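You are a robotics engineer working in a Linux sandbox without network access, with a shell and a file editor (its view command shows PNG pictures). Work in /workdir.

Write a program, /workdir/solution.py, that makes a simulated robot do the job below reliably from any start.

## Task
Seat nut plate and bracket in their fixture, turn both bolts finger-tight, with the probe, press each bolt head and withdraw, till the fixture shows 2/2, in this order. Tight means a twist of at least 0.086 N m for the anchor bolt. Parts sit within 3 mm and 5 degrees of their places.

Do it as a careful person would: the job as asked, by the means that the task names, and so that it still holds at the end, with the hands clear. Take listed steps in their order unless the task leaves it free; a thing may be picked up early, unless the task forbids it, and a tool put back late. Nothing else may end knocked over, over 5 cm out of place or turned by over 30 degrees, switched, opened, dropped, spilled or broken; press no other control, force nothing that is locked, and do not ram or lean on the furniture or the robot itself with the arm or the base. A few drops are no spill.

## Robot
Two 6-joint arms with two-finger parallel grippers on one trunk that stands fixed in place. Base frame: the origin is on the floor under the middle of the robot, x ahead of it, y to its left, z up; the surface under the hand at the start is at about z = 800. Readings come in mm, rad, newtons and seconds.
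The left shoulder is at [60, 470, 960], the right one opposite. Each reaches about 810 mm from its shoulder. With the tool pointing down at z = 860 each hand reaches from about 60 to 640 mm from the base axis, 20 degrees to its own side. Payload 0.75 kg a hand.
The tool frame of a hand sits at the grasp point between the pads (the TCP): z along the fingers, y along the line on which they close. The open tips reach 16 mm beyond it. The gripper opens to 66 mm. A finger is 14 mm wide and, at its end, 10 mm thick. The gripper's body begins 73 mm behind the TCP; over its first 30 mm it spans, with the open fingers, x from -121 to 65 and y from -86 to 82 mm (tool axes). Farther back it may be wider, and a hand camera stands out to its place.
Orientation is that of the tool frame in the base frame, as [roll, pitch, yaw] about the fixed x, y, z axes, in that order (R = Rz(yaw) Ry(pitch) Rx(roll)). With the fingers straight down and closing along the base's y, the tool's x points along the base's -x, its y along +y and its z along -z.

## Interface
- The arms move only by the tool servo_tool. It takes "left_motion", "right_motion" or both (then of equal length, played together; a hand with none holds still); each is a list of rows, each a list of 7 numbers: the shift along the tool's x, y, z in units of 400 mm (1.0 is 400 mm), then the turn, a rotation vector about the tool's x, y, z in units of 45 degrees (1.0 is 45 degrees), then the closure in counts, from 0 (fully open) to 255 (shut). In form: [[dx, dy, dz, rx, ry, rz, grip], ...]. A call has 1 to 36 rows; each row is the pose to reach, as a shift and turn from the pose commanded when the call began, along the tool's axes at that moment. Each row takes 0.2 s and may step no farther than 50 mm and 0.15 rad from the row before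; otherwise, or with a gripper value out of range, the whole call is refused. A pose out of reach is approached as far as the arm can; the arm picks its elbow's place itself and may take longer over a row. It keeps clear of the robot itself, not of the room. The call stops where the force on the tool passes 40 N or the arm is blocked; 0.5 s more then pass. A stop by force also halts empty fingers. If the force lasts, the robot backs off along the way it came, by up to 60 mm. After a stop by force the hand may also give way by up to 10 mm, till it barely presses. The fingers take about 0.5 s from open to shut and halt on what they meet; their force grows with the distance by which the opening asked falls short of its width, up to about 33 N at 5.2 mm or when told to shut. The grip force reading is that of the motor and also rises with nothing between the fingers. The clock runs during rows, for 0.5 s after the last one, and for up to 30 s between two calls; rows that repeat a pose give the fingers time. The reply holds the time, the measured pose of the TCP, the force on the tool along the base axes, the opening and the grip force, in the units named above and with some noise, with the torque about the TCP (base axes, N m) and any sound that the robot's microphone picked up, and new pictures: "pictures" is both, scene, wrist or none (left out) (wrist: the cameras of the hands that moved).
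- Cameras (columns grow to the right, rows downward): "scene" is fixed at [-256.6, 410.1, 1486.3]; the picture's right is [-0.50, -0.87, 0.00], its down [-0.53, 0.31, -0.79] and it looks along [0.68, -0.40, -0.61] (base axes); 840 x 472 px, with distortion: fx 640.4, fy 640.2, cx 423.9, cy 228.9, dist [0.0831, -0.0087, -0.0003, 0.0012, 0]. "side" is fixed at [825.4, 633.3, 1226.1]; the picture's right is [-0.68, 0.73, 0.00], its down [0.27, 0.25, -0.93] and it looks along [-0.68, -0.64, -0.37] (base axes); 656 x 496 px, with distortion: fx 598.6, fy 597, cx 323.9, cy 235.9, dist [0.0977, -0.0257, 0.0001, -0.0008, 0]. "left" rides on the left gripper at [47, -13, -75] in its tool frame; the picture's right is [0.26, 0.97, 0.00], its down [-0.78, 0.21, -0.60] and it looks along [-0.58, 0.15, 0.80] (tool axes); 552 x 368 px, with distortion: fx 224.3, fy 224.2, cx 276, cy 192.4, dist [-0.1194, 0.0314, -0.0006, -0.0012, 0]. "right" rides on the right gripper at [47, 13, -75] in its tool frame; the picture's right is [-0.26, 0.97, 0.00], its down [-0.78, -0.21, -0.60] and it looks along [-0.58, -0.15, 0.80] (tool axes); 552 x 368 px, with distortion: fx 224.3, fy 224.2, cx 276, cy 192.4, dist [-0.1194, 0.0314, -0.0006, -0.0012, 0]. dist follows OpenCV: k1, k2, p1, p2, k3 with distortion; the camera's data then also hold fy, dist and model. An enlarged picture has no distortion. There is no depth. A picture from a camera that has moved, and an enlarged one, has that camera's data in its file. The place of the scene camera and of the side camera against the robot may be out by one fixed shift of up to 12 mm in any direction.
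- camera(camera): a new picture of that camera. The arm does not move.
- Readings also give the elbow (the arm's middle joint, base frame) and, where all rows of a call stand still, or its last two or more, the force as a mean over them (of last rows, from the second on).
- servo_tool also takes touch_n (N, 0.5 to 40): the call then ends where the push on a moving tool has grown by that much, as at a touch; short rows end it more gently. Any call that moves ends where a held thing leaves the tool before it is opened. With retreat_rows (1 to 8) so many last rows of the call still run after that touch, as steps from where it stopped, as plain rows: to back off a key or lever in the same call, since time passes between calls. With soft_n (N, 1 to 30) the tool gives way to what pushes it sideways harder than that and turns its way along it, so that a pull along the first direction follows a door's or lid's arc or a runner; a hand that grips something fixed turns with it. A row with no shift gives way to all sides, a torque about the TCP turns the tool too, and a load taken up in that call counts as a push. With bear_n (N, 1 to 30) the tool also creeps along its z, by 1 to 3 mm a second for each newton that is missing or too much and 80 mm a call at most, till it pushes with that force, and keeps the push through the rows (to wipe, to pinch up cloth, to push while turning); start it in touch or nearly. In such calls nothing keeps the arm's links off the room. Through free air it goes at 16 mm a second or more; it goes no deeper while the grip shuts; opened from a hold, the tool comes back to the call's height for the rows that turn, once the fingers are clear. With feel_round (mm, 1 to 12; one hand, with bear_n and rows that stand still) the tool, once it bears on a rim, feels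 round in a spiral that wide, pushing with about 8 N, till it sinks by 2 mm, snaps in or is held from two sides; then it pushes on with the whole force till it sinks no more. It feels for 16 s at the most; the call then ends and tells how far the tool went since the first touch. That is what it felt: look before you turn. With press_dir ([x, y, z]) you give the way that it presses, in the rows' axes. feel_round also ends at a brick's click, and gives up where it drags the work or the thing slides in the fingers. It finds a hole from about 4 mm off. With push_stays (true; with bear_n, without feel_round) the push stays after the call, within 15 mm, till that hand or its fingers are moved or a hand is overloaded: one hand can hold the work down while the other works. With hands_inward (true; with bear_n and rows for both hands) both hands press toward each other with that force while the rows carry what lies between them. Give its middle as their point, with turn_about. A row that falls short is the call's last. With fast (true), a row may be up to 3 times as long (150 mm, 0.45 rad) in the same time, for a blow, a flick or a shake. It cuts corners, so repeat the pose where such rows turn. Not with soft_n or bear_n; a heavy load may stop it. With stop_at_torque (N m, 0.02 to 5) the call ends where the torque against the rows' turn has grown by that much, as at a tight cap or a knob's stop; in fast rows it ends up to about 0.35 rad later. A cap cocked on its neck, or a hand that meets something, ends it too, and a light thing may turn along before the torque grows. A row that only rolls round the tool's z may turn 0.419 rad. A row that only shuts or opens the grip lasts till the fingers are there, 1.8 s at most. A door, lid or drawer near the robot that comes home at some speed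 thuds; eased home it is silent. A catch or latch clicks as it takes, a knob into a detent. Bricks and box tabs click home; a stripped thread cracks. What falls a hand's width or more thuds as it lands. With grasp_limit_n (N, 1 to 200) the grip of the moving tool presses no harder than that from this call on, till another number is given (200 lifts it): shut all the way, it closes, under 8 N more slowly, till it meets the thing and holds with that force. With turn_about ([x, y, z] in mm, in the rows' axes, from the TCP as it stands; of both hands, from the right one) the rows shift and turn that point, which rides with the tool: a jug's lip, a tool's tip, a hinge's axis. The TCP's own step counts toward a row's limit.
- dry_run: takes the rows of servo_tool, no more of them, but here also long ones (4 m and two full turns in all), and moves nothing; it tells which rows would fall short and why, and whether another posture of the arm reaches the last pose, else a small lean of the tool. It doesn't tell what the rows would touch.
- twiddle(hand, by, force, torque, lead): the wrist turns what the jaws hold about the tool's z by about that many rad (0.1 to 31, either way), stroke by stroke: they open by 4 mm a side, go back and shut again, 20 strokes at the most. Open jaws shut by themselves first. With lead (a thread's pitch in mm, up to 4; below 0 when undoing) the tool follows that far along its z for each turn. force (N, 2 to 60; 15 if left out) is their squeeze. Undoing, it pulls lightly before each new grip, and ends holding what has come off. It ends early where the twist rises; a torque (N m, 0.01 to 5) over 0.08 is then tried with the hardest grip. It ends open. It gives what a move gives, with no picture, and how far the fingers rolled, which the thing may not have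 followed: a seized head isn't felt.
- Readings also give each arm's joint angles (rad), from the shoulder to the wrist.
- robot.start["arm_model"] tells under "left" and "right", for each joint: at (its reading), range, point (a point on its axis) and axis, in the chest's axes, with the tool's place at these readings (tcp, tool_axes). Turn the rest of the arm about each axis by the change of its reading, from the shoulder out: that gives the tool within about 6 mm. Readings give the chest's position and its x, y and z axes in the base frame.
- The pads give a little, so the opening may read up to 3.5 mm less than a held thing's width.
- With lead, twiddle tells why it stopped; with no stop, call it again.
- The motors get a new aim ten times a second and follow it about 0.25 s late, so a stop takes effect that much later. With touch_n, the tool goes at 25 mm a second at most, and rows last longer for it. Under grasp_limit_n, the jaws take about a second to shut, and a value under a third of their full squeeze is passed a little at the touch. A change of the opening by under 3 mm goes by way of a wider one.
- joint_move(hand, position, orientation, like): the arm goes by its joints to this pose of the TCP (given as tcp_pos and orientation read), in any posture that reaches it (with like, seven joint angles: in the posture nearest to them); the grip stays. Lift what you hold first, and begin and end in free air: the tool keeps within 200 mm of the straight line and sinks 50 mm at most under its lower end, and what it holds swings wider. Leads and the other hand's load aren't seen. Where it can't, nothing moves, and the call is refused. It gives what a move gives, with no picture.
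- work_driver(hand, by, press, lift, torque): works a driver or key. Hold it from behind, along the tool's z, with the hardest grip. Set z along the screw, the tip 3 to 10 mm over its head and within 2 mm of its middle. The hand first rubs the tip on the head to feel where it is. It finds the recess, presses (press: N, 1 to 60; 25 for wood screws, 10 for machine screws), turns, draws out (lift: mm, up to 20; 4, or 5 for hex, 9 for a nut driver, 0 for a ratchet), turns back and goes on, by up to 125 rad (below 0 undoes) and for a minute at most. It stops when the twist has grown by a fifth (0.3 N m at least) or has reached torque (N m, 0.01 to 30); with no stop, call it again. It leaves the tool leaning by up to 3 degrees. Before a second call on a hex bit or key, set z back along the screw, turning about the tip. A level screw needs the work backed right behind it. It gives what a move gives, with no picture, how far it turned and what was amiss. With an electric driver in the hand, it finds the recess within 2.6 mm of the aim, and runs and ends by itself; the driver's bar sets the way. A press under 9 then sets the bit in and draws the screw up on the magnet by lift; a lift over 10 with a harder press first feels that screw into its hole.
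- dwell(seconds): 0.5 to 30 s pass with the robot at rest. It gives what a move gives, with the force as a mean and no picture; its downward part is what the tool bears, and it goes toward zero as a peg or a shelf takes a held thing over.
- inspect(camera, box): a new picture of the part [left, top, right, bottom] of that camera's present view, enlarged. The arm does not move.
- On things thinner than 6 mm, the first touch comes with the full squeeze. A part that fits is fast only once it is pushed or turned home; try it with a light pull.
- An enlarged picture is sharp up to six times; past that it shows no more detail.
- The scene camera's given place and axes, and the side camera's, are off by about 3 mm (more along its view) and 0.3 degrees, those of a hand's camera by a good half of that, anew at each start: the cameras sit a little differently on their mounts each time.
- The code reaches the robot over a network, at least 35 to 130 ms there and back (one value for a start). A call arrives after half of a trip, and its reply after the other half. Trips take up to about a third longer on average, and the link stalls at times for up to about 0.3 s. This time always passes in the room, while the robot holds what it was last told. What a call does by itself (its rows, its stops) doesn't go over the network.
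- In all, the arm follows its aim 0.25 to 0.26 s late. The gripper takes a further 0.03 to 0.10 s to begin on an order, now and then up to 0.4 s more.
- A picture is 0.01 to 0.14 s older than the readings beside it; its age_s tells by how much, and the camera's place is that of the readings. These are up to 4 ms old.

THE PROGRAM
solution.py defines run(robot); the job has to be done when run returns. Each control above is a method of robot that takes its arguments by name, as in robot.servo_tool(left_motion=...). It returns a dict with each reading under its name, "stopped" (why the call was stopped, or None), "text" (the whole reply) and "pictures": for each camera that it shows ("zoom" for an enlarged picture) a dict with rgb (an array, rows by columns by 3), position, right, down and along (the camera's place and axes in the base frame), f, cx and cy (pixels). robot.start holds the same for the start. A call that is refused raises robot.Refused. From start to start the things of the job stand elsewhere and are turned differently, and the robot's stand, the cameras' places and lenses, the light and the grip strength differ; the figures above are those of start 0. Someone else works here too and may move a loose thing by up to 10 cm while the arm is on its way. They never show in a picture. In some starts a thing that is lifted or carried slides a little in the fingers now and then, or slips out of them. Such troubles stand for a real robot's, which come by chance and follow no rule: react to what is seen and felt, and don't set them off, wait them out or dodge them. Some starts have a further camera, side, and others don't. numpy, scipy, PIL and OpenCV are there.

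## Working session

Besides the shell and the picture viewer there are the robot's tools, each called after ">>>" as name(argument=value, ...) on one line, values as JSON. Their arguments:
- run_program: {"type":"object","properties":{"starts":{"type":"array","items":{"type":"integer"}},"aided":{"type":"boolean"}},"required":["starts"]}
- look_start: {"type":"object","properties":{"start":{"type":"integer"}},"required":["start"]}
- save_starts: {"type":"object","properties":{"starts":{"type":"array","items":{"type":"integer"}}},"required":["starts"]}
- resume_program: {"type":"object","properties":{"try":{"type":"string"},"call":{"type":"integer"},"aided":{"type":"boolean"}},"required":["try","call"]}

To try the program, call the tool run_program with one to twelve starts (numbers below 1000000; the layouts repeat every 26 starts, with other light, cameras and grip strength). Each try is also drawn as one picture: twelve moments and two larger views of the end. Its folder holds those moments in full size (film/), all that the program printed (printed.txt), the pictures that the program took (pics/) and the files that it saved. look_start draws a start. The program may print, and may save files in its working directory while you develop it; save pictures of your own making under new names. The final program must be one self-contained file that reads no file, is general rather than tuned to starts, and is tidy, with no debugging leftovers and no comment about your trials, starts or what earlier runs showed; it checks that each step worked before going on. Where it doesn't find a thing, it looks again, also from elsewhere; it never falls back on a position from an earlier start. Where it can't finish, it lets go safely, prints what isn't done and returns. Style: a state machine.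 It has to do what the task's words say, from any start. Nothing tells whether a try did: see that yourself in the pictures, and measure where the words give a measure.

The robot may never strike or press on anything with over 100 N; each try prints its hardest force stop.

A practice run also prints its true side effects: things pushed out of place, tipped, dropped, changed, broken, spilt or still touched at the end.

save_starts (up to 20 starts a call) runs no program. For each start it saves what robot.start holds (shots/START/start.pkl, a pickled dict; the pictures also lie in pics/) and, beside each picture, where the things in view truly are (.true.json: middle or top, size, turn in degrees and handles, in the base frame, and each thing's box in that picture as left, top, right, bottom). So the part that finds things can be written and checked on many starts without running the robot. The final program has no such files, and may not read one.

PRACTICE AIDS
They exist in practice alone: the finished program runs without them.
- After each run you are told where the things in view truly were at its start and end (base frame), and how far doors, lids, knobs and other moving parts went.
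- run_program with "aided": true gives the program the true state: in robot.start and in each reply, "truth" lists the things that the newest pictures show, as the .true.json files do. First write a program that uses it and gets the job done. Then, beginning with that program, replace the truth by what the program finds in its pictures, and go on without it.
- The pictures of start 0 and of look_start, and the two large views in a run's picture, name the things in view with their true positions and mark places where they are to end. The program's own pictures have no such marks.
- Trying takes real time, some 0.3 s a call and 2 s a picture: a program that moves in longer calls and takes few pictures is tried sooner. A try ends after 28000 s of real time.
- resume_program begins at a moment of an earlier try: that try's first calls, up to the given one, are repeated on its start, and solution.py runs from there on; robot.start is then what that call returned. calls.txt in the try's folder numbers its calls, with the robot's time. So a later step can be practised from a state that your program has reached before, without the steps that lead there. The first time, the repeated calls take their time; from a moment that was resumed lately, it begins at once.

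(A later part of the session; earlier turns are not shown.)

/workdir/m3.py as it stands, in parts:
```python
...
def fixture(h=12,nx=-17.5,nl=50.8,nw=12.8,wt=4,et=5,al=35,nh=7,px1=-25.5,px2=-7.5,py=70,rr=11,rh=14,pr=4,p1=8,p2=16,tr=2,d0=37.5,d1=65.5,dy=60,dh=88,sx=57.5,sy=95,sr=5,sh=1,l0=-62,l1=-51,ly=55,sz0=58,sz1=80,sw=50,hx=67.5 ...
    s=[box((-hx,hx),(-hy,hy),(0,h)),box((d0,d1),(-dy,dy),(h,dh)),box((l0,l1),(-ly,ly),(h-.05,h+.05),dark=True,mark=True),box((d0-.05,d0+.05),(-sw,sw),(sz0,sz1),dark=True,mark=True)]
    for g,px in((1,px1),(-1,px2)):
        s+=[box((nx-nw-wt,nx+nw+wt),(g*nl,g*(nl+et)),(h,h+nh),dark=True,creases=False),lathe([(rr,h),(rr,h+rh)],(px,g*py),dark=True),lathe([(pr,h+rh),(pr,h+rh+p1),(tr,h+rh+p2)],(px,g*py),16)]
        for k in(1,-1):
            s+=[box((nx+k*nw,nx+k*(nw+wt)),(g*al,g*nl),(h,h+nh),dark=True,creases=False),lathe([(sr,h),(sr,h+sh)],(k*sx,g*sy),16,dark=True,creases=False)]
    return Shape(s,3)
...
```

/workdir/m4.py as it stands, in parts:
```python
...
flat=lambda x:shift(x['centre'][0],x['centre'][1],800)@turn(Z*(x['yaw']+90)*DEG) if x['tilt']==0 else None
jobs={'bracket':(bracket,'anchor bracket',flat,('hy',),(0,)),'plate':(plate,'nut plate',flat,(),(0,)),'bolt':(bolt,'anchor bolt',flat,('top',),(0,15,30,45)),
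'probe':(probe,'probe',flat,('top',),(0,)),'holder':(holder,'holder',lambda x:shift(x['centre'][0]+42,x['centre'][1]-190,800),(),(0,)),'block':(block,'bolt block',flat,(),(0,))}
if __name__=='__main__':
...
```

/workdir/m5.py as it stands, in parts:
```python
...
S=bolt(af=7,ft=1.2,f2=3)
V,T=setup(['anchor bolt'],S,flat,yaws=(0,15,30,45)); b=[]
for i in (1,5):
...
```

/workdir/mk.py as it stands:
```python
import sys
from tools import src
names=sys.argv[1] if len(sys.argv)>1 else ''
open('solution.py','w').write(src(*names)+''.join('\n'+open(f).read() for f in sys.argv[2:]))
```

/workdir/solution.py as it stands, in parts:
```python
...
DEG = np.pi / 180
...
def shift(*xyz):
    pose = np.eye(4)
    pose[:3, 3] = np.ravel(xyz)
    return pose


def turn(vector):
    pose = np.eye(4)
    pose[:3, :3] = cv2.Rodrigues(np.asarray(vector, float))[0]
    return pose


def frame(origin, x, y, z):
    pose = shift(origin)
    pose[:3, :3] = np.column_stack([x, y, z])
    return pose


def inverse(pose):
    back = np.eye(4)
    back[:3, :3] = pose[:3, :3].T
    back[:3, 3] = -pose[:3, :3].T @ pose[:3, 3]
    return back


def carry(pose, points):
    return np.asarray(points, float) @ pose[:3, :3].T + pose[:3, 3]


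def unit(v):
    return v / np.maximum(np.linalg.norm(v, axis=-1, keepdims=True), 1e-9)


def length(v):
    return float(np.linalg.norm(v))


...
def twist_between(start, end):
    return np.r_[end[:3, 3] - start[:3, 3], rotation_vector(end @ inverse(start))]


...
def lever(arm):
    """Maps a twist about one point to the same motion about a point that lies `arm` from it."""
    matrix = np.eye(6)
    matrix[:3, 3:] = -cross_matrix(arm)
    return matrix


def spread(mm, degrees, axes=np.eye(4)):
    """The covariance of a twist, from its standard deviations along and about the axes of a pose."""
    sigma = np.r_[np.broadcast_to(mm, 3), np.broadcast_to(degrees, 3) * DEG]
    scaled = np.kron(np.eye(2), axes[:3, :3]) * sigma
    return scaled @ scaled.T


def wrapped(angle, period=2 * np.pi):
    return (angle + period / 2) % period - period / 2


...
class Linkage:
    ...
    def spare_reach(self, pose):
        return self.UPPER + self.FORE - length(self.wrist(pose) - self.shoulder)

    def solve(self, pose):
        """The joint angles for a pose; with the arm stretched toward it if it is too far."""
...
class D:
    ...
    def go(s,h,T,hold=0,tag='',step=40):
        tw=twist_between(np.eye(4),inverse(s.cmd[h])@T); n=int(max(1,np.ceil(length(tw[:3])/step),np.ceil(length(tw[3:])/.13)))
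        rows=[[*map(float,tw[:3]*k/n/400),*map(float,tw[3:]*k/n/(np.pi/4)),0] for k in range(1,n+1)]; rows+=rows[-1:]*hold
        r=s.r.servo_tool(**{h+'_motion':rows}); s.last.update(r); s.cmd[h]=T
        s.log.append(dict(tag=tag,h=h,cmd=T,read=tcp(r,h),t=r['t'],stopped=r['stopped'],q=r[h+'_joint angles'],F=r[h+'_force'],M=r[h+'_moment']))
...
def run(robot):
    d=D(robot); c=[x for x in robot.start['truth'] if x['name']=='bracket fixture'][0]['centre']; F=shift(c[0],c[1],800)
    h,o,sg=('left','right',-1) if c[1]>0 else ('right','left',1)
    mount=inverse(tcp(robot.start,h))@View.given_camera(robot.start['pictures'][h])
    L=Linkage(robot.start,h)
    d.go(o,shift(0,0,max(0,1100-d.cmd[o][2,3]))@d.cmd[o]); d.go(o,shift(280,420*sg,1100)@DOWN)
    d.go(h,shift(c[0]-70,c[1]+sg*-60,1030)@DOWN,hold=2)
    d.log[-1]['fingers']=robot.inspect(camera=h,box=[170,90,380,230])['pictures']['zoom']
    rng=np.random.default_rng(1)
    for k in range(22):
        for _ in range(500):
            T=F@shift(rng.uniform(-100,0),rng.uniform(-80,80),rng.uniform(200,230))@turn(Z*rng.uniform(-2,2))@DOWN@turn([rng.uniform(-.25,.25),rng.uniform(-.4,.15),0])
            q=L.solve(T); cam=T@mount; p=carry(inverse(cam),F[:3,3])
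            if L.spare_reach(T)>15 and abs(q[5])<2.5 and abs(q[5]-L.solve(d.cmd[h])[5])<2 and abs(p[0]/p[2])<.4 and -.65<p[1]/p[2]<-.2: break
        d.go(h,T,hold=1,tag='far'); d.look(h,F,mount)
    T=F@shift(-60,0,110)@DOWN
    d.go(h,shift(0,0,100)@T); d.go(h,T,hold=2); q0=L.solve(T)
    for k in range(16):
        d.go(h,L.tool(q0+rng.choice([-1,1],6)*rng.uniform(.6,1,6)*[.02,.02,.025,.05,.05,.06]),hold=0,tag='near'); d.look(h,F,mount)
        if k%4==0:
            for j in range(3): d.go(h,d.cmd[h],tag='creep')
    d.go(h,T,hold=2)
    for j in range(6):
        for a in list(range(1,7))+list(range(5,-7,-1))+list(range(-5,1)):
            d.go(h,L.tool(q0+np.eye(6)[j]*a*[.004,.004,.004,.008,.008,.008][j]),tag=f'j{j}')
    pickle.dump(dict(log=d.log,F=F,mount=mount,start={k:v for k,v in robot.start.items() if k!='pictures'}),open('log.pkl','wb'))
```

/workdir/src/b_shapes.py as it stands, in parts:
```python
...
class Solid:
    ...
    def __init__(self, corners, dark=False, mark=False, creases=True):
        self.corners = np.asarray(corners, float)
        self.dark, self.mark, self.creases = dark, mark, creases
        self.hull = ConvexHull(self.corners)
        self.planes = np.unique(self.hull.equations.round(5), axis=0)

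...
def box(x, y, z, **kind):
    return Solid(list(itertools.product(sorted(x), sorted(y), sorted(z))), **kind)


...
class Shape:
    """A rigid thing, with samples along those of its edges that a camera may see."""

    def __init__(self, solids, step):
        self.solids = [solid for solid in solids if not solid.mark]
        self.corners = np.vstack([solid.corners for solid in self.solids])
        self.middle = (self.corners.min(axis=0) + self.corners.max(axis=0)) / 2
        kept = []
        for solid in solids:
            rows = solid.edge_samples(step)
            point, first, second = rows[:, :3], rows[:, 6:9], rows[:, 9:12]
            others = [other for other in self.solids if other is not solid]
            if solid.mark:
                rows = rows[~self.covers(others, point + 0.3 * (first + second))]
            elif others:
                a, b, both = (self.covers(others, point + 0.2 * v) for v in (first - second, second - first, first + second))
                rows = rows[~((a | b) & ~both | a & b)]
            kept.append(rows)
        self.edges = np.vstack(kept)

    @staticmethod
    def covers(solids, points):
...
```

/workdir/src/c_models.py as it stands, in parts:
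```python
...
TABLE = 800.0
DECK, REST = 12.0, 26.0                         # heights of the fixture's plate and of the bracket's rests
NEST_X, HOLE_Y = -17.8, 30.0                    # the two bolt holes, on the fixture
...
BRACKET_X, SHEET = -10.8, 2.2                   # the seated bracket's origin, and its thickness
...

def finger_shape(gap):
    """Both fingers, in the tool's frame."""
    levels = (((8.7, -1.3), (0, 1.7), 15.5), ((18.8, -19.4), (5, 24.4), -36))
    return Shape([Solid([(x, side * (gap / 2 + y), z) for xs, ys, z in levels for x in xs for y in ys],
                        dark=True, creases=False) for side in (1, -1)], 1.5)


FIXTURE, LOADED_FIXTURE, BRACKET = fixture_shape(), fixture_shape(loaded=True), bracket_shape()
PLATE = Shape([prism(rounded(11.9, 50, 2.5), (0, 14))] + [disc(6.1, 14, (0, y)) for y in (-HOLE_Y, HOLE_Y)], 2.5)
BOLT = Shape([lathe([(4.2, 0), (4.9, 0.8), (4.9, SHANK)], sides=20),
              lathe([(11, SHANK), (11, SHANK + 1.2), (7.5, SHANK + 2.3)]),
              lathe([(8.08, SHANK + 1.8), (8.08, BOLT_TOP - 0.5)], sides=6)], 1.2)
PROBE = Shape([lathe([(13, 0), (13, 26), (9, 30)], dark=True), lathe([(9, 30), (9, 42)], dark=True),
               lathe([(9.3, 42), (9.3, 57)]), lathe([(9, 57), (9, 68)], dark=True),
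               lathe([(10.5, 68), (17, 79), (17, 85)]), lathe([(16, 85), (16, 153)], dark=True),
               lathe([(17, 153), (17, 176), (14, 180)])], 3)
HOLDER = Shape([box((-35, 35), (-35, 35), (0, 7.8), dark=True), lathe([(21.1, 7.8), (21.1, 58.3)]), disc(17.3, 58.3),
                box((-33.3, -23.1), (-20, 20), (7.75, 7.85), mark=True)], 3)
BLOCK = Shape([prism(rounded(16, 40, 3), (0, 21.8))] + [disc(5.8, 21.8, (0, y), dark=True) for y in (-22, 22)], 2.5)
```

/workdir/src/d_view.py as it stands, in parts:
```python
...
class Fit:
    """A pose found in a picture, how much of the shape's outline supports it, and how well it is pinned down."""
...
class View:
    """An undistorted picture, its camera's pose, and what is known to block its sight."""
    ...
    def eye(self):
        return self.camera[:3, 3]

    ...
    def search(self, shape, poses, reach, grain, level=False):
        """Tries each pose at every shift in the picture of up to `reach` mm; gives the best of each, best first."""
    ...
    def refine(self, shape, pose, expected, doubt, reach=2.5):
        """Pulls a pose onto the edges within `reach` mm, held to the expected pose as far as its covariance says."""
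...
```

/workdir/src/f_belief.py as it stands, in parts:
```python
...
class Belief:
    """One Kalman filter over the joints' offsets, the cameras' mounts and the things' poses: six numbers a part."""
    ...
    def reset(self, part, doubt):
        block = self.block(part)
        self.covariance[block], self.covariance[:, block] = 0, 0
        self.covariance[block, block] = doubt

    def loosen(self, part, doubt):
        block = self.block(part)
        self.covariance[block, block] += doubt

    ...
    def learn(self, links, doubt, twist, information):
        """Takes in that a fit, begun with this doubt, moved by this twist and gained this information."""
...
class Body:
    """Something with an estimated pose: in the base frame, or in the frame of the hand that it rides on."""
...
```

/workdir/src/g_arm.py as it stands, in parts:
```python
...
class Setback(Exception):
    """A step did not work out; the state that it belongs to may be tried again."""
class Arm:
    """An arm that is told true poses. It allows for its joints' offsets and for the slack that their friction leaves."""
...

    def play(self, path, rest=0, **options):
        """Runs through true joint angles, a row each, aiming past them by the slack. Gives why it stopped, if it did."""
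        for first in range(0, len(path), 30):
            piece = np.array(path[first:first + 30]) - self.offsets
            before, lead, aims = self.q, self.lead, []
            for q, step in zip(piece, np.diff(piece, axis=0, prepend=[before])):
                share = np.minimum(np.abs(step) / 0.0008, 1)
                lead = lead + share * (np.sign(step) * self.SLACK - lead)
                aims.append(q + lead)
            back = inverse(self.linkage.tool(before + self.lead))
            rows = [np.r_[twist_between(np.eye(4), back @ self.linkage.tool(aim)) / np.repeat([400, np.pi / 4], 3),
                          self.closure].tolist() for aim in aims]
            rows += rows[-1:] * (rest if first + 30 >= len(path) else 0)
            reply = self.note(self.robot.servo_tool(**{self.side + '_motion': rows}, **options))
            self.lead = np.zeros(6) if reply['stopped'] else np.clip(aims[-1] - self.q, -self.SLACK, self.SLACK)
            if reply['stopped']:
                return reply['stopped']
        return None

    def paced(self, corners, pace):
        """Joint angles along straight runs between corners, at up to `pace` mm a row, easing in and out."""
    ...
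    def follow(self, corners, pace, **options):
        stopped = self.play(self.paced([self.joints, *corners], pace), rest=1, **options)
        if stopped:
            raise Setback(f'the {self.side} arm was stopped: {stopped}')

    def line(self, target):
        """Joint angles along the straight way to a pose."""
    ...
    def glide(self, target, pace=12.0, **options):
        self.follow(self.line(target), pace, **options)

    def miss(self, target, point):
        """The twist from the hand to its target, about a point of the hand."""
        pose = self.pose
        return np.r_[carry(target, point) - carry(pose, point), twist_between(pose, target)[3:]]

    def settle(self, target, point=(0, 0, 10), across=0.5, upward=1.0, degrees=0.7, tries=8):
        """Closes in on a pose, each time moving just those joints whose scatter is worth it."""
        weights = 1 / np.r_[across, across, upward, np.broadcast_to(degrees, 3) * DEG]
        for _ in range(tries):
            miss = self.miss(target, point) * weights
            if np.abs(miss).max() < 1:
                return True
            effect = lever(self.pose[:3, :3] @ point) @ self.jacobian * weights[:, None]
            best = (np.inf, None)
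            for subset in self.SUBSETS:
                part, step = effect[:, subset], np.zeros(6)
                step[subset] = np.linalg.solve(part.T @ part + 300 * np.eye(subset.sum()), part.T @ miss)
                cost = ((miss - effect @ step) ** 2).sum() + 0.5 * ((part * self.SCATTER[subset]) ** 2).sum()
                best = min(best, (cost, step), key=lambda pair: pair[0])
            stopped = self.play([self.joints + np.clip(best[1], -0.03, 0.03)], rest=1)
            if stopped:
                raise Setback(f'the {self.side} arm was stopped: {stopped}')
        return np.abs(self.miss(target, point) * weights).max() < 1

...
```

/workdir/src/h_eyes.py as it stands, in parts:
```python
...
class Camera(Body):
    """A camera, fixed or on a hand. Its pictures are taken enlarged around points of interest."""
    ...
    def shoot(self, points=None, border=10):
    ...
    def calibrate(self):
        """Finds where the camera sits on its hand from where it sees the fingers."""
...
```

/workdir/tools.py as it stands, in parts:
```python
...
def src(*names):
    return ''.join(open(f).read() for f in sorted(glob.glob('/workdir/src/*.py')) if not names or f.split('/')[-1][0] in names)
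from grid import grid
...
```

```bash
cd /workdir && python - <<'E'
import re
p='src/g_arm.py'; s=open(p).read()
s=s.replace('''    def play(self, path, rest=0, **options):
        """Runs through true joint angles, a row each, aiming past them by the slack. Gives why it stopped, if it did."""
        for first''','''    def play(self, path, rest=1, touching=False, **options):
        """Runs through true joint angles, a row each, aiming past them by the slack.

        What a joint then still lacks is put down to its load, unless the hand may be touching something.
        """
        for first''')
s=s.replace('''            self.lead = np.zeros(6) if reply['stopped'] else np.clip(aims[-1] - self.q, -self.SLACK, self.SLACK)
            if reply['stopped']:
                return reply['stopped']
        return None
''','''            self.lead = aims[-1] - self.q if touching else np.clip(aims[-1] - self.q, -self.SLACK, self.SLACK)
            if reply['stopped']:
                self.lead = np.zeros(6)
                raise Setback(f'the {self.side} arm was stopped: {reply["stopped"]}')
''')
s=s.replace('''        stopped = self.play(self.paced([self.joints, *corners], pace), rest=1, **options)
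        if stopped:
            raise Setback(f'the {self.side} arm was stopped: {stopped}')
''','''        self.play(self.paced([self.joints, *corners], pace), **options)
''')
s=s.replace('''            stopped = self.play([self.joints + np.clip(best[1], -0.03, 0.03)], rest=1)
            if stopped:
                raise Setback(f'the {self.side} arm was stopped: {stopped}')
''','''            self.play([self.joints + best[1] * min(1, 0.03 / max(np.abs(best[1]).max(), 1e-9))], **options)
''').replace("degrees=0.7, tries=8):","degrees=0.7, tries=8, **options):")
open(p,'w').write(s)
E
cat > src/i_bench.py <<'E'


# ---------------------------------------------------------------- the bench: its things, and the room between them

FRONT, BACK, RIGHT_END, LEFT_END = -117.5, 152.0, -350.0, 460.0     # the free strip of the bench, about the fixture
FURNITURE = Shape([box((FRONT, 600), (-570, 1200), (-40, 0)), box((BACK + 2, 600), (-290, 290), (0, 12)),
                   box((172, 600), (-570, 1200), (0, 64)), box((220, 280), (-280, -205), (0, 130)),
                   box((220, 280), (205, 280), (0, 130)), box((200, 600), (560, 1200), (0, 420))], 200)
ROBOT_BEAM = Shape([box((-200, 195), (-640, 640), (600, 845))], 200)


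def lattice(x, y, z, step):
    """Points on the faces of a box."""
    points = np.array(list(itertools.product(*(np.linspace(a, b, int(abs(b - a) / step) + 2) for a, b in (x, y, z)))))
    return points[((points == points.min(axis=0)) | (points == points.max(axis=0))).any(axis=1)]


def hand_cloud():
    """Rows of point, wanted clearance, and the side to which the point moves as the fingers open."""
    rows = []
    for z in (15.5, 12, 8, 4, 0, -6, -12, -20, -28, -36, -44, -52, -60, -70):
        xs = np.interp(z, (-50, -36, 15.5), (-28, -19.4, -1.3)), np.interp(z, (-50, -36, 15.5), (28, 18.8, 8.7))
        ys = np.interp(z, (-36, 15.5), (5, 0)), np.interp(z, (-50, -36, 15.5), (25.7, 24.4, 1.7))
        outline = np.unique(lattice(xs, ys, (z, z), 3.5 if z > -10 else 9), axis=0)
        rows += [(x, side * y, z, np.interp(z, (-60, -30, 0), (4, 1.2, 0.8)), side) for x, y, _ in outline for side in (1, -1)]
    for x, y, z in (((-40, 30), (-86, 86), (-110, -73)), ((25, 66), (-32, 32), (-110, -72)),
                    ((-122, -35), (-40, 40), (-165, -88)), ((-45, 35), (-45, 45), (-200, -110))):
        rows += [(*point, 7, 0) for point in lattice(x, y, z, 19)]
    return np.array(rows)


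HAND = hand_cloud()


class Bench:
    """Knows where the things are, keeps that up from pictures, and tells how much room a motion has."""

    def __init__(self, belief):
        self.belief = belief
        self.fixture, self.holder, self.block = Body('fixture', FIXTURE), Body('holder', HOLDER), Body('block', BLOCK)
        self.plate, self.bracket, self.probe = Body('nut plate', PLATE), Body('bracket', BRACKET), Body('probe', PROBE)
        self.bolts = [Body('first bolt', BOLT), Body('second bolt', BOLT)]
        self.things = [self.fixture, self.holder, self.block, self.plate, self.bracket, self.probe, *self.bolts]

    def set_down(self, thing, pose, mm, degrees):
        if thing.rider is not None:
            thing.rider.held = None
        thing.local, thing.rider = pose, None
        self.belief.reset(thing, spread(mm, degrees))

    def take_up(self, thing, arm, local):
        thing.local, thing.rider, arm.held = local, arm, thing
        self.belief.reset(thing, spread((1.5, 0.8, 1.5), (3, 4, 3)))

    def blockers(self, view, seen=None):
        """What may stand between a camera and a thing."""
        found = [(thing.shape, thing.pose, 0.6) for thing in self.things if thing.found and thing is not seen]
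        arm = view.source.rider
        return found + ([] if arm is None else [(finger_shape(arm.gap, whole=True), arm.pose, 0.8)])

    def track(self, thing, view, least=0.45):
        """Fits a thing near where it is expected; a good fit goes into the belief."""
        if view is None:
            return False
        view.camera, view.blockers = view.source.pose, self.blockers(view, thing)
        expected = thing.pose
        origin = expected[:3, 3]
        links = thing.links(origin) + [(part, -link) for part, link in view.source.links(origin)]
        distance = length(thing.middle - view.eye)
        doubt = self.belief.doubt(links) + spread(np.array([1, 1, 5]) * (0.06 + distance / 1500), 0.2, view.camera)
        fit = view.locate(thing.shape, expected, doubt)
        if fit.support < least or fit.seen < 0.1:
            return False
        self.belief.learn(links, doubt, twist_between(expected, fit.pose), fit.information)
        return True

    def obstacles(self, without=()):
        fixed = [(ROBOT_BEAM, np.eye(4))] + ([(FURNITURE, self.fixture.pose)] if self.fixture.found else [])
        return fixed + [(thing.shape, thing.pose) for thing in self.things
                        if thing.found and thing.rider is None and thing not in without]

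    @staticmethod
    def clearance(points, wanted, obstacles, enough=12.0):
        """By how much the points clear the obstacles beyond what each of them wants, counted up to `enough`."""
        least = enough
        for shape, pose in obstacles:
            local = carry(inverse(pose), points)
            near = np.maximum(shape.low - local, local - shape.high).max(axis=1) < wanted + least
            for solid in shape.solids if near.any() else ():
                close = np.flatnonzero(near)
                close = close[np.maximum(solid.low - local[close], local[close] - solid.high).max(axis=1) < wanted[close] + least]
                if len(close):
                    least = min(least, (solid.distance(local[close]) - wanted[close]).min())
        return least

    @staticmethod
    def arm_cloud(arm, q, gap, held=None):
        """Points of an arm, its hand and what that holds, with the clearance that each wants."""
        frames = arm.linkage.frames(q)
        elbow, wrist = frames[2][:3, 3], frames[4][:3, 3]
        links = np.vstack([np.linspace((arm.linkage.shoulder + elbow) / 2, elbow, 6), np.linspace(elbow, wrist, 12)])
        points = [carry(frames[-1], HAND[:, :3] + np.outer(HAND[:, 4], Y * gap / 2)), links]
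        wanted = [HAND[:, 3], np.full(len(links), 45.0)]
        if held is not None:
            points.append(carry(frames[-1] @ held.local, held.shape.cloud))
            wanted.append(np.full(len(held.shape.cloud), 1.0))
        return np.vstack(points), np.concatenate(wanted)
E
python - <<'E'
import os; os.chdir('/workdir')
p='src/b_shapes.py'; s=open(p).read()
s=s.replace('''        self.dark, self.mark, self.creases = dark, mark, creases
''','''        self.low, self.high = self.corners.min(axis=0), self.corners.max(axis=0)
        self.dark, self.mark, self.creases = dark, mark, creases
''')
s=s.replace('''        self.middle = (self.corners.min(axis=0) + self.corners.max(axis=0)) / 2
''','''        self.low, self.high = self.corners.min(axis=0), self.corners.max(axis=0)
        self.middle, self.radius = (self.low + self.high) / 2, length(self.high - self.low) / 2
        self.period = period
''').replace('def __init__(self, solids, step):','def __init__(self, solids, step, period=2 * np.pi):')
s=s.replace('''        self.edges = np.vstack(kept)
''','''        self.edges = np.vstack(kept)
        self.cloud = self.edges[np.unique(np.round(self.edges[:, :3] / 7), axis=0, return_index=True)[1], :3]
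''').replace('"""A rigid thing, with samples along those of its edges that a camera may see."""','"""A rigid thing, with samples along its edges. It looks the same after each `period` about its z; 0: at any turn."""')
open(p,'w').write(s)
p='src/c_models.py'; s=open(p).read()
s=s.replace('''def finger_shape(gap):
    """Both fingers, in the tool's frame."""
    levels = (((8.7, -1.3), (0, 1.7), 15.5), ((18.8, -19.4), (5, 24.4), -36))
''','''def finger_shape(gap, whole=False):
    """Both fingers, in the tool's frame: their tapering ends, or the whole of them."""
    levels = [((8.7, -1.3), (0, 1.7), 15.5), ((18.8, -19.4), (5, 24.4), -36)]
    levels += [((28, -28), (5, 25.7), -50), ((28, -28), (5, 25.7), -70)] if whole else []
''').replace("for side in (1, -1)], 1.5)","for side in (1, -1)], 30 if whole else 1.5)")
s=s.replace("for y in (-HOLE_Y, HOLE_Y)], 2.5)","for y in (-HOLE_Y, HOLE_Y)], 2.5, np.pi)").replace("sides=6)], 1.2)","sides=6)], 1.2, np.pi / 3)").replace("(14, 180)])], 3)","(14, 180)])], 3, 0)").replace("for y in (-22, 22)], 2.5)","for y in (-22, 22)], 2.5, np.pi)")
open(p,'w').write(s)
open('src/d_view.py','a').write('''
    def locate(self, shape, expected, doubt):
        """The best fit of a shape within its doubt: straight from the expected pose, or after a search around it."""
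        about_middle = lever(expected[:3, :3] @ shape.middle)
        sigma = np.sqrt(np.diag(about_middle @ doubt @ about_middle.T))
        axis = expected[:3, 2]
        spin = min(2.5 * np.sqrt(axis @ doubt[3:, 3:] @ axis), shape.period / 2)
        reach = 3 * sigma[:3].max()
        fits = [self.refine(shape, expected, expected, doubt, np.clip(reach / 2, 1.2, 3))]
        if reach > 2.5 or spin * shape.radius > 2.5:
            count = int(spin * shape.radius / 3)
            turned = [expected @ turn(Z * angle) for angle in np.arange(-count, count + 1) * spin / (count + 0.5)]
            rough = self.search(shape, turned, reach + 1, np.clip(shape.radius / 40, 0.5, 2))
            fits += [self.refine(shape, fit.pose, expected, doubt, np.clip(shape.radius / 15, 1.5, 5)) for fit in rough[:2]]

        def merit(fit):
            twist = twist_between(expected, fit.pose)
            return fit.support - 0.002 * twist @ np.linalg.solve(doubt, twist)
        best = max(fits, key=merit)
        return self.refine(shape, best.pose, expected, doubt, 1.2) if merit(best) > 0.8 * best.support else Fit(expected)
''')
E
cat > src/j_planner.py <<'E'


# ---------------------------------------------------------------- choosing grasps and ways

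DOWN = np.diag([-1.0, 1.0, -1.0, 1.0])
LEANS = np.array([0, 8, 16, 24, 32, 40, 48, 56, 64, -8, -16, -24, -32, -40, -48, -56, -64]) * DEG


class Grasp:
    """The tool's pose in a thing's frame, the thing's width there, and the room that each finger gets on letting go."""

    def __init__(self, hold, width, cost=0.0, release=3.5):
        self.hold, self.width, self.cost, self.release = hold, width, cost, release


class Leg:
    """One pick and place: which arm, which grasp and opening, and where the thing goes."""

    def __init__(self, cost, arm=None, grasp=None, opening=None, goal=None):
        self.cost, self.arm, self.grasp, self.opening, self.goal = cost, arm, grasp, opening, goal


def grasps_on(shape, pose):
    """The ways to grip a thing that lies so: the fingers close level, and the tool may lean about that line."""
    axis = pose[:3, 2]
    if shape in (PLATE, BRACKET):
        closings = [pose[:3, 0], -pose[:3, 0]]
    elif abs(axis[2]) > np.cos(25 * DEG):
        closings = [pose[:3, :3] @ (np.cos(a), np.sin(a), 0) for a in np.arange(30, 390, 60 if shape is BOLT else 20) * DEG]
    else:
        closings = [unit(np.cross(Z, axis)), unit(np.cross(axis, Z))]
    # where the pads go, how far behind the fingers' ends, the width there, a cost, the room on letting go
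    spots = {PLATE: [((0, 0, 8.5), 5, 23.8, 0, 3.5)], BRACKET: [((29.5, 0, 33.5), 3.5, 3, 0, 1.7)],
             BOLT: [((0, 0, 23.2), 3.5, 14, 0, 3.5), ((0, 0, 25), 3, 14, 0.6, 3.5), ((0, 0, 6), 4, 9.8, 3, 3.5)],
             PROBE: [((0, 0, 140), 6, 32, 0, 4), ((0, 0, 110), 6, 32, 1.5, 4)]}[shape]
    found = []
    for closing, lean, (point, depth, width, cost, release) in itertools.product(closings, LEANS, spots):
        approach = turn(closing * lean)[:3, :3] @ unit(closing[2] * closing - Z)
        tool = frame(carry(pose, point), np.cross(closing, approach), closing, approach) @ shift(-2, 0, depth - 15.5)
        found.append(Grasp(inverse(pose) @ tool, width, cost, release))
    return found


def turned_copies(shape, pose):
    """The poses in which a thing serves equally well."""
    count = {PLATE: 2, BRACKET: 1}.get(shape, 24)
    return np.array([pose @ turn(Z * 2 * np.pi * k / count) for k in range(count)])


def resting(shape, x, y, heading=0.0, tilt=0.0):
    """A thing's pose on the bench, its middle at x, y and its z tilted toward the heading."""
    pose = turn(Z * heading) @ turn(Y * tilt)
    middle = carry(pose, shape.middle)
    return shift(x - middle[0], y - middle[1], TABLE - carry(pose, shape.corners)[:, 2].min()) @ pose


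class Planner:
    def __init__(self, bench, arms):
        self.bench, self.arms = bench, arms

    @staticmethod
    def strain(arm, tools):
        """How ill these poses suit an arm: by their lean, its stretch and its joints' ends. Out of reach is infinite."""
        linkage = arm.linkage
        q = linkage.solve(tools) - arm.offsets
        spare = np.minimum(linkage.spare_reach(tools), linkage.spare_reach(shift(0, 0, 25) @ tools))
        lean = np.arccos(np.clip(-tools[:, 2, 2], -1, 1))
        cost = (lean / 0.45) ** 2 + (np.maximum(50 - spare, 0) / 30) ** 2 + (q[:, 5] / 2.4) ** 4 + (q[:, 3] / 1.5) ** 2
        unfit = (spare < 4) | (q[:, 4] < 0.3) | ((q < linkage.low + 0.15) | (q > linkage.high - 0.15)).any(axis=1)
        return np.where(unfit, np.inf, cost)

    def tightness(self, arm, tool, gap, obstacles):
        """A cost for the little room that a hand has at a pose, above it, and on its way back from it."""
        least = np.inf
        for pose in (tool, tool @ shift(0, 0, -18), tool @ shift(0, 0, -45), shift(0, 0, 25) @ tool):
            points, wanted = self.bench.arm_cloud(arm, arm.linkage.solve(pose), gap)
            if self.bench.clearance(points, wanted, obstacles, 0.1) < 0:
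                return np.inf
            high = points[:, 2] > tool[2, 3] - 4
            least = min(least, self.bench.clearance(points[high], wanted[high], obstacles, 8))
        return ((8 - least) / 5) ** 2

    def opening(self, arm, shape, pose, grasp, obstacles):
        """How wide to open for a grasp, and what it costs."""
        tool = pose @ grasp.hold
        points, _ = self.bench.arm_cloud(arm, arm.linkage.solve(tool), grasp.width + 2.5)
        if self.bench.clearance(points, np.zeros(len(points)), [(shape, pose)], 0.1) < 0:
            return np.inf, None
        for room, cost in ((8, 0), (4, 1.5)):
            cost += self.tightness(arm, tool, grasp.width + 2 * room, obstacles)
            if cost < np.inf:
                return cost, grasp.width + 2 * room
        return np.inf, None

    def best_end(self, arm, grasp, goals, obstacles, bound=np.inf):
        """The goal, of several, at which this grasp costs least, and that cost."""
        tools = goals @ grasp.hold
        costs, best = self.strain(arm, tools), (bound, None)
        for index in np.argsort(costs):
            if costs[index] >= best[0]:
                break
            cost = costs[index] + self.tightness(arm, tools[index], grasp.width + 2 * grasp.release, obstacles)
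            if cost < best[0]:
                best = cost, goals[index]
        return best

    def direct(self, thing, pose, goals, ignore=(), bound=40.0):
        """The cheapest single pick and place from a pose to any of the goals."""
        grasps, obstacles = grasps_on(thing.shape, pose), self.bench.obstacles([thing, *ignore])
        holds, options = np.array([grasp.hold for grasp in grasps]), []
        for arm in self.arms:
            starts = self.strain(arm, pose @ holds) + [grasp.cost for grasp in grasps]
            starts += 0.1 * np.abs(arm.linkage.solve(pose @ holds) - arm.joints).max(axis=1)
            usable = np.flatnonzero(starts < bound)
            if len(usable):
                ends = self.strain(arm, (goals[None] @ holds[usable, None]).reshape(-1, 4, 4)).reshape(len(usable), -1)
                options += [(starts[k] + end, starts[k], arm, grasps[k]) for k, end in zip(usable, ends.min(axis=1))]
        best = Leg(bound)
        for least, start, arm, grasp in sorted(options, key=lambda option: option[0]):
            if least >= best.cost:
                break
            cost, opening = self.opening(arm, thing.shape, pose, grasp, obstacles)
            if least + cost < best.cost:
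                end, goal = self.best_end(arm, grasp, goals, obstacles, best.cost - start - cost)
                if goal is not None:
                    best = Leg(start + cost + end, arm, grasp, opening, goal)
        return best if best.arm else Leg(np.inf)

    def route(self, arm, target):
        """Joint angles at the corners of a way to a pose: as low as has room, and drawn in toward the shoulder if need be."""
        linkage, obstacles = arm.linkage, self.bench.obstacles()
        ends = arm.pose, target
        first, last = arm.joints, linkage.solve(target, spare=3)

        def room(q):
            return self.bench.clearance(*self.bench.arm_cloud(arm, q, arm.gap, arm.held), obstacles)

        def via(pose, q, height, pull):
            inward = unit((linkage.shoulder - pose[:3, 3]) * [1, 1, 0])
            corner = linkage.solve(shift(pull * inward + Z * max(height - pose[2, 3], 0)) @ pose, spare=8)
            return np.r_[corner[:5], np.clip(q[5] + wrapped(corner[5] - q[5]), -2.95, 2.95)]

        at_ends = room(first), room(last)
        low = min(pose[2, 3] for pose in ends)
        best = (-np.inf, None)
        for rise, pull in sorted(itertools.product((0, 25, 50, 80, 115, 150, 190, 240), (0, 70, 150)), key=sum):
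            corners = [first]
            for pose, q, pulled in ((ends[0], first, 0), (ends[0], first, pull), (ends[1], last, pull), (ends[1], last, 0)):
                corners.append(via(pose, q, low + rise, pulled))
            path = arm.paced(corners + [last], 14)
            lack = np.inf
            for index in np.argsort(-np.minimum(np.arange(len(path)), np.arange(len(path))[::-1]) % 5, kind='stable'):
                wanted = min(12, at_ends[0] + 1.5 * index - 1, at_ends[1] + 1.5 * (len(path) - 1 - index) - 1)
                lack = min(lack, room(path[index]) - wanted)
                if lack < min(best[0], 0):
                    break
            if lack > best[0]:
                best = lack, corners[1:] + [last]
            if lack >= 0:
                break
        if best[0] < -9:
            raise Setback(f'the {arm.side} arm has no free way')
        return best[1]
E
cat > src/l_hands.py <<'E'


# ---------------------------------------------------------------- picking up and putting down

class Hands:
    """The two arms at the bench."""

    def __init__(self, robot):
        self.robot, self.belief = robot, Belief()
        self.bench = Bench(self.belief)
        self.arms = [Arm(robot, side, self.belief) for side in ('left', 'right')]
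        self.cameras = {arm: Camera(robot, arm.side, self.belief, arm) for arm in self.arms}
        self.planner = Planner(self.bench, self.arms)

    def rest_pose(self, arm):
        return shift(arm.linkage.shoulder + (230, 0, 130)) @ DOWN

    def travel(self, arm, target):
        for other in self.arms:
            if other is not arm:
                self.park(other)
        arm.follow(self.planner.route(arm, target), 25 if arm.held else 40)

    def park(self, arm):
        if length(arm.pose[:3, 3] - self.rest_pose(arm)[:3, 3]) > 40:
            arm.follow(self.planner.route(arm, self.rest_pose(arm)), 40)

    def look(self, arm, *things, border=12):
        """One picture around some things, and whether each was found in it."""
        view = self.cameras[arm].shoot(np.vstack([carry(thing.pose, thing.shape.corners) for thing in things]), border)
        return [self.bench.track(thing, view) for thing in things]

    def pick(self, thing, leg):
        arm, grasp = leg.arm, leg.grasp

        def tool(back):
            return thing.pose @ grasp.hold @ shift(0, 0, -back)
        arm.set_gap(leg.opening)
        self.travel(arm, tool(60))
        self.belief.loosen(thing, spread((3, 3, 0), (0, 0, 3)))
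        if not self.look(arm, thing, border=20)[0]:
            raise Setback(f'the {thing.name} is not where it was')
        arm.glide(tool(22))
        self.look(arm, thing)
        arm.settle(tool(14), across=1.0, upward=2.5, degrees=1.5)
        arm.glide(tool(1), pace=5)
        arm.settle(tool(0), across=0.5, upward=0.8, degrees=1.0)
        self.look(arm, thing)
        arm.settle(tool(0), across=0.6, upward=0.8, degrees=1.2)
        local = inverse(arm.pose) @ thing.pose
        arm.set_gap(0, grasp_limit_n=200)
        self.bench.take_up(thing, arm, local)
        self.look(arm, thing)
        arm.glide(shift(0, 0, 18) @ arm.pose, pace=5)
        self.belief.loosen(thing, spread(1, 3))
        self.look(arm, thing)

    def put(self, thing, goal, entry, marks):
        arm = thing.rider

        def tool(up):
            return shift(0, 0, up) @ goal() @ inverse(thing.local)
        self.travel(arm, tool(entry + 20))
        self.belief.loosen(thing, spread(1, 2))
        self.look(arm, *marks, thing)
        point = thing.local[:3, 3]
        arm.glide(tool(entry + 4), pace=6)
        self.look(arm, *marks, thing)
        arm.settle(tool(entry + 2), point, across=0.4, upward=1.2, degrees=0.5)
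        for up in np.r_[np.arange(entry - 1, -3, -3), -3, -4]:
            arm.settle(tool(up), point, across=0.5, upward=1.5, degrees=0.8, tries=2, touching=True)
        self.look(arm, *marks, thing)

    def release(self, thing, grasp):
        arm, pose = thing.rider, thing.pose
        arm.set_gap(arm.gap + 2 * grasp.release + 1)
        self.bench.set_down(thing, pose, 1.5, 2)
        arm.glide(arm.pose @ shift(0, 0, -35), pace=6)
E
cat > prog.py <<'E'
import pickle,time,traceback
LOG=open('log.txt','w')
def say(*a): print(*a,file=LOG,flush=True)
np.set_printoptions(linewidth=200,suppress=True,precision=2)
def tw(t): return np.r_[t[:3],t[3:]/DEG].round(2)
class Spy:
    def __init__(s,r): s.r=r; s.start=r.start; s.Refused=r.Refused; s.n=0; s.truth=r.start.get('truth')
    def __getattr__(s,k):
        def f(**kw):
            s.n+=1; r=getattr(s.r,k)(**kw); s.truth=r.get('truth',s.truth)
            extra=[x for x in r['text'].split('\n') if not x.startswith(('left_','right_','chest','t:','taken')) and 'joints allow' not in x and 'of its own' not in x]
            if extra: say('   ',s.n,k,'TEXT',extra)
            return r
        return f
SPY=None
def draw(view,items,text):
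    im=view.rgb[:,:,::-1].copy()
    for n,(shape,pose) in enumerate(items):
        for p in view.outline(shape,pose)[1]: cv2.circle(im,tuple(np.round(p*16).astype(int).tolist()),10,[(0,0,255),(0,200,0)][n],-1,cv2.LINE_AA,4)
    cv2.putText(im,text,(5,22),0,.7,(0,0,0),4); cv2.putText(im,text,(5,22),0,.7,(0,255,255),1)
    return im
_locate=View.locate; NAMES={FIXTURE:'fix',LOADED_FIXTURE:'fixL',PLATE:'plate',BRACKET:'bracket',BOLT:'bolt',PROBE:'probe',HOLDER:'holder',BLOCK:'block'}
def locate(v,shape,expected,doubt):
    f=_locate(v,shape,expected,doubt); n=NAMES.get(shape,'?')
    say('   ',SPY.n,'fit',n,'sup %.2f seen %.2f'%(f.support,f.seen),tw(twist_between(expected,f.pose)),'sd',tw(np.sqrt(np.diag(doubt))))
    cv2.imwrite('f%03d_%s.jpg'%(SPY.n,n),draw(v,[(shape,f.pose)],'%d %s %.2f'%(SPY.n,n,f.support)))
    return f
View.locate=locate
_settle=Arm.settle
def settle(a,target,point=(0,0,10),**k):
    n=SPY.n; m0=a.miss(target,point); r=_settle(a,target,point,**k); say('   ',SPY.n,'settle',SPY.n-n,tw(m0),'->',tw(a.miss(target,point)),'z %.1f'%a.pose[2,3],'F',a.force); return r
Arm.settle=settle
_gap=Arm.set_gap
def set_gap(a,gap,**k): _gap(a,gap,**k); say('   ',SPY.n,'gap asked %.1f got %.1f'%(gap,a.gap))
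Arm.set_gap=set_gap
def from_truth(H,truth):
    b=H.bench; bolts=iter(b.bolts); rng=np.random.default_rng(0)
    for x in truth:
        t={'bracket fixture':b.fixture,'nut plate':b.plate,'anchor bracket':b.bracket,'probe':b.probe,'bolt block':b.block}.get(x['name']) or (next(bolts) if x['name']=='anchor bolt' else None)
        if t: b.set_down(t,shift(*x['centre'][:2],800)@turn(Z*(x['yaw']+90)*DEG),(2,2,.3),(.2,.2,20 if t.shape is BOLT else 1))
    b.set_down(b.holder,b.fixture.pose@shift(57.5,-190,0),1,.3)
def run(robot):
    global SPY
    SPY=Spy(robot)
    try: test(SPY)
    except Exception: say(traceback.format_exc()); print('EXC')
E
cat > test1.py <<'E'
def test(robot):
    H=Hands(robot); b=H.bench; from_truth(H,robot.start['truth'])
    for a in H.arms[::-1]:
        H.travel(a,shift(0,0,-110)@H.rest_pose(a)@shift(-90,0,0)); say('calib',H.cameras[a].calibrate(),H.cameras[a].local[:3,3])
        for dx,yaw,z in ((-70,0,200),(-40,-.9,150),(-40,.9,150)):
            T=b.fixture.pose@shift(dx,0,z)@turn(Z*yaw)@DOWN
            d=(a.linkage.shoulder-T[:3,3])*[1,1,0]; 
            if length(d)>500: T=shift(unit(d)*(length(d)-500))@T
            H.travel(a,T); H.look(a,b.fixture,border=30)
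        say('offsets',a.offsets/DEG,H.cameras[a].local[:3,3])
    def move(thing,rel,entry,marks):
        t=time.time(); leg=H.planner.direct(thing,thing.pose,turned_copies(thing.shape,b.fixture.pose@rel))
        say('PLAN',thing.name,leg.cost,leg.arm.side,'%.1fs'%(time.time()-t),'lean',np.degrees(np.arccos(-leg.grasp.hold[2,2])))
        rel=inverse(b.fixture.pose)@leg.goal
        H.pick(thing,leg); say('in hand',tw(twist_between(inverse(leg.grasp.hold),thing.local)))
        H.put(thing,lambda:b.fixture.pose@rel,entry,marks); say('at',tw(twist_between(b.fixture.pose@rel,thing.pose)))
        H.release(thing,leg.grasp); H.look(leg.arm,*marks,thing); say('left at',tw(twist_between(b.fixture.pose@rel,thing.pose)))
        return leg.arm
    move(b.plate,shift(NEST_X,0,DECK),6.8,[b.fixture])
    move(b.bracket,shift(BRACKET_X,0,REST),16.8,[b.fixture])
    b.fixture.shape=LOADED_FIXTURE
    a=move(b.bolts[0],shift(NEST_X,HOLE_Y,REST-2),4.2,[b.fixture,b.bracket])
    for c in('scene','side'):
        Camera(robot,c,H.belief).shoot(carry(b.fixture.pose,[NEST_X,0,30]),70)
E
python mk.py abcdefghijl prog.py test1.py && python -c "
import time;t=time.time()
import solution; print(time.time()-t, len(solution.HAND))"
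```

```text
1.0973052978515625 1118
```

>>> run_program(starts=[22,5], aided=true)

```text
start 22: the program ran to its end; ended at 50 s after 27 calls; force stops 1, the hardest at 61 N; side effects: none; picture: runs/008_start22/film.png
truly, at the start (base frame, mm): nut plate middle [260.0, 245.0, 807.0], turned -84.0 degrees; anchor bracket middle [335.0, 411.0, 819.0], turned -80.0 degrees; anchor bolt middle [261.0, -34.0, 813.0], turned -26.0 degrees; anchor bolt middle [396.0, -122.0, 813.0], turned 107.0 degrees; probe middle [472.0, 56.0, 890.0], turned -11.0 degrees; bracket fixture middle [358.0, 140.0, 844.0], turned -90.0 degrees; bolt block middle [305.0, -50.0, 811.0], turned -90.0 degrees; shop rag middle [373.0, -292.0, 801.0]; right nest clamp middle [605.0, -101.0, 882.0], turned to 0.0 degrees (shut 0.0, open 100.0); right bench drawer middle [390.0, 100.0, 677.0], slid to 0.0 (shut 0.0, open 330.0)
truly, at the end (base frame, mm): nut plate middle [260.0, 245.0, 807.0], turned -84.0 degrees; anchor bracket middle [335.0, 411.0, 819.0], turned -80.0 degrees; anchor bolt middle [261.0, -34.0, 813.0], turned -26.0 degrees; anchor bolt middle [396.0, -122.0, 813.0], turned 107.0 degrees; probe middle [472.0, 56.0, 890.0], turned -11.0 degrees; bracket fixture middle [358.0, 140.0, 844.0], turned -90.0 degrees; right bench drawer middle [390.0, 100.0, 677.0], slid to 0.0 (shut 0.0, open 330.0); bolt block middle [305.0, -50.0, 811.0], turned -90.0 degrees; shop rag middle [373.0, -292.0, 801.0]; alignment pin middle [545.0, 450.0, 827.0], turned -70.0 degrees; alignment pin middle [545.0, 485.0, 827.0], turned -90.0 degrees; left nest clamp middle [605.0, 381.0, 882.0], turned to 0.0 degrees (shut 0.0, open 100.0); seat pan middle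 [630.0, 140.0, 843.0], turned -90.0 degrees; flange bolt middle [545.0, 565.0, 826.0], turned -44.0 degrees
truly, parts that move: right nest clamp turns from 0 (shut) to 100 (open) degrees: 0 at the start, 0 to 0 on the way, 0 at the end; right bench drawer slides from 0 (shut) to 330 (open) mm: 0 at the start, 0 to 0 on the way, 0 at the end; left nest clamp turns from 0 (shut) to 100 (open) degrees: 0 at the start, 0 to 0 on the way, 0 at the end
EXC

start 5: the program ran to its end; ended at 43 s after 17 calls; force stops 1, the hardest at 40 N; side effects: none; picture: runs/008_start5/film.png
truly, at the start (base frame, mm): nut plate middle [281.0, 253.0, 807.0], turned 145.0 degrees; anchor bracket middle [403.0, 257.0, 819.0], turned -110.0 degrees; anchor bolt middle [363.0, -206.0, 813.0], turned -82.0 degrees; anchor bolt middle [298.0, -229.0, 813.0], turned -167.0 degrees; probe middle [273.0, 60.0, 890.0], turned -43.0 degrees; bracket fixture middle [358.0, 40.0, 844.0], turned -90.0 degrees; bolt block middle [305.0, -150.0, 811.0], turned -90.0 degrees; right nest clamp middle [605.0, -201.0, 882.0], turned to 0.0 degrees (shut 0.0, open 100.0); left nest clamp middle [605.0, 281.0, 882.0], turned to 0.0 degrees (shut 0.0, open 100.0); alignment pin middle [545.0, 350.0, 827.0], turned -70.0 degrees; shop rag middle [373.0, -392.0, 801.0]; right bench drawer middle [390.0, 0.0, 677.0], slid to 0.0 (shut 0.0, open 330.0); alignment pin middle [545.0, 385.0, 827.0], turned -90.0 degrees
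truly, at the end (base frame, mm): nut plate middle [281.0, 253.0, 807.0], turned 145.0 degrees; anchor bracket middle [403.0, 257.0, 819.0], turned -110.0 degrees; anchor bolt middle [363.0, -206.0, 813.0], turned -82.0 degrees; anchor bolt middle [298.0, -229.0, 813.0], turned -167.0 degrees; probe middle [273.0, 60.0, 890.0], turned -43.0 degrees; bracket fixture middle [358.0, 40.0, 844.0], turned -90.0 degrees; bolt block middle [305.0, -150.0, 811.0], turned -90.0 degrees; shop rag middle [373.0, -392.0, 801.0]; right bench drawer middle [390.0, 0.0, 677.0], slid to 0.0 (shut 0.0, open 330.0); seat pan middle [630.0, 40.0, 843.0], turned -90.0 degrees; left nest clamp middle [605.0, 281.0, 882.0], turned to 0.0 degrees (shut 0.0, open 100.0); right nest clamp middle [605.0, -201.0, 882.0], turned to 0.0 degrees (shut 0.0, open 100.0); alignment pin middle [545.0, 350.0, 827.0], turned -70.0 degrees; alignment pin middle [545.0, 385.0, 827.0], turned -90.0 degrees
truly, parts that move: right nest clamp turns from 0 (shut) to 100 (open) degrees: 0 at the start, 0 to 0 on the way, 0 at the end; left nest clamp turns from 0 (shut) to 100 (open) degrees: 0 at the start, 0 to 0 on the way, 0 at the end; right bench drawer slides from 0 (shut) to 330 (open) mm: 0 at the start, 0 to 0 on the way, 0 at the end; test bolt turns from 0 (shut) to 790 (open) degrees: 0 at the start, 0 to 0 on the way, 0 at the end
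EXC
```

```bash
cd /workdir && cut -c1-170 runs/008_start22/log.txt
```

```text
calib True [ 47.23  11.52 -76.04]
    5 fit fix sup 0.78 seen 0.46 [-13.93   4.11   0.39   0.47   2.09   1.25] sd [21.97 20.51 16.79  2.86  2.58  3.33]
    7 fit fix sup 0.73 seen 0.35 [ 0.25 -0.71 -0.   -0.08 -0.37  0.02] sd [1.3  1.37 1.77 0.43 0.53 0.36]
    9 fit fix sup 0.80 seen 0.94 [-0.2   1.06  1.03  0.34 -0.1  -0.02] sd [1.2  1.18 1.6  0.41 0.41 0.31]
offsets [ 0.24  0.36  0.04 -1.91 -0.47  1.39] [ 47.15  11.57 -76.12]
calib True [ 46.67 -13.14 -74.15]
    14 fit fix sup 0.75 seen 0.91 [ 0.14  1.38 -0.65  0.65  0.42 -3.05] sd [18.62 19.33 10.22  2.78  2.63  3.31]
    16 fit fix sup 0.78 seen 0.86 [ 1.01  0.06 -0.67  0.05 -0.09 -0.03] sd [1.22 1.18 1.36 0.44 0.46 0.35]
    18 fit fix sup 0.77 seen 0.80 [-0.54 -0.87 -0.28  0.03  0.27  0.03] sd [0.95 1.08 1.04 0.36 0.39 0.3 ]
offsets [-0.31 -0.31  0.26 -0.1  -0.62 -3.04] [ 46.75 -12.97 -74.1 ]
PLAN nut plate 1.0420172080024404 left 0.1s lean 0.0
    19 gap asked 39.8 got 40.2
    21 fit plate sup 0.85 seen 1.00 [ 1.35  0.78 -0.58 -0.24 -0.6  -0.69] sd [4.06 4.09 1.04 0.43 0.44 3.25]
    23 fit plate sup 0.83 seen 1.00 [ 0.15 -0.57  0.14 -0.28 -0.52 -0.08] sd [0.49 0.71 0.77 0.38 0.37 0.31]
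    25 settle 2 [-0.35 -0.53 -9.5  -0.14 -0.17 -0.23] -> [ 0.81  0.18  1.51 -0.3  -0.68 -0.02] z 831.5 F [ 4.6 -5.3 -5.2]
    27 servo_tool TEXT ['stops so far: 1, the hardest at 61 N', 'stopped in row 2 (left hand): the force on the tool passed its limit at 61 N (the readings are from after
Traceback (most recent call last):
  File "solution.py", line 1124, in run
    try: test(SPY)
         ~~~~^^^^^
  File "solution.py", line 1145, in test
    move(b.plate,shift(NEST_X,0,DECK),6.8,[b.fixture])
    ~~~~^^^^^^^^^^^^^^^^^^^^^^^^^^^^^^^^^^^^^^^^^^^^^^
  File "solution.py", line 1141, in move
    H.pick(thing,leg); say('in hand',tw(twist_between(inverse(leg.grasp.hold),thing.local)))
    ~~~~~~^^^^^^^^^^^
  File "solution.py", line 1047, in pick
    arm.settle(tool(0), across=0.5, upward=0.8, degrees=1.0)
    ~~~~~~~~~~^^^^^^^^^^^^^^^^^^^^^^^^^^^^^^^^^^^^^^^^^^^^^^
  File "solution.py", line 1110, in settle
    n=SPY.n; m0=a.miss(target,point); r=_settle(a,target,point,**k); say('   ',SPY.n,'settle',SPY.n-n,tw(m0),'->',tw(a.miss(target,point)),'z %.1f'%a.pose[2,3],'F',a.forc
                                        ~~~~~~~^^^^^^^^^^^^^^^^^^^^
  File "solution.py", line 669, in settle
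    self.play([self.joints + best[1] * min(1, 0.03 / max(np.abs(best[1]).max(), 1e-9))], **options)
    ~~~~~~~~~^^^^^^^^^^^^^^^^^^^^^^^^^^^^^^^^^^^^^^^^^^^^^^^^^^^^^^^^^^^^^^^^^^^^^^^^^^^^^^^^^^^^^^
  File "solution.py", line 621, in play
    raise Setback(f'the {self.side} arm was stopped: {reply["stopped"]}')
<run_path>.Setback: the left arm was stopped: stopped in row 2 (left hand): the force on the tool passed its limit at 61 N (the readings are from after the stop); the com
```

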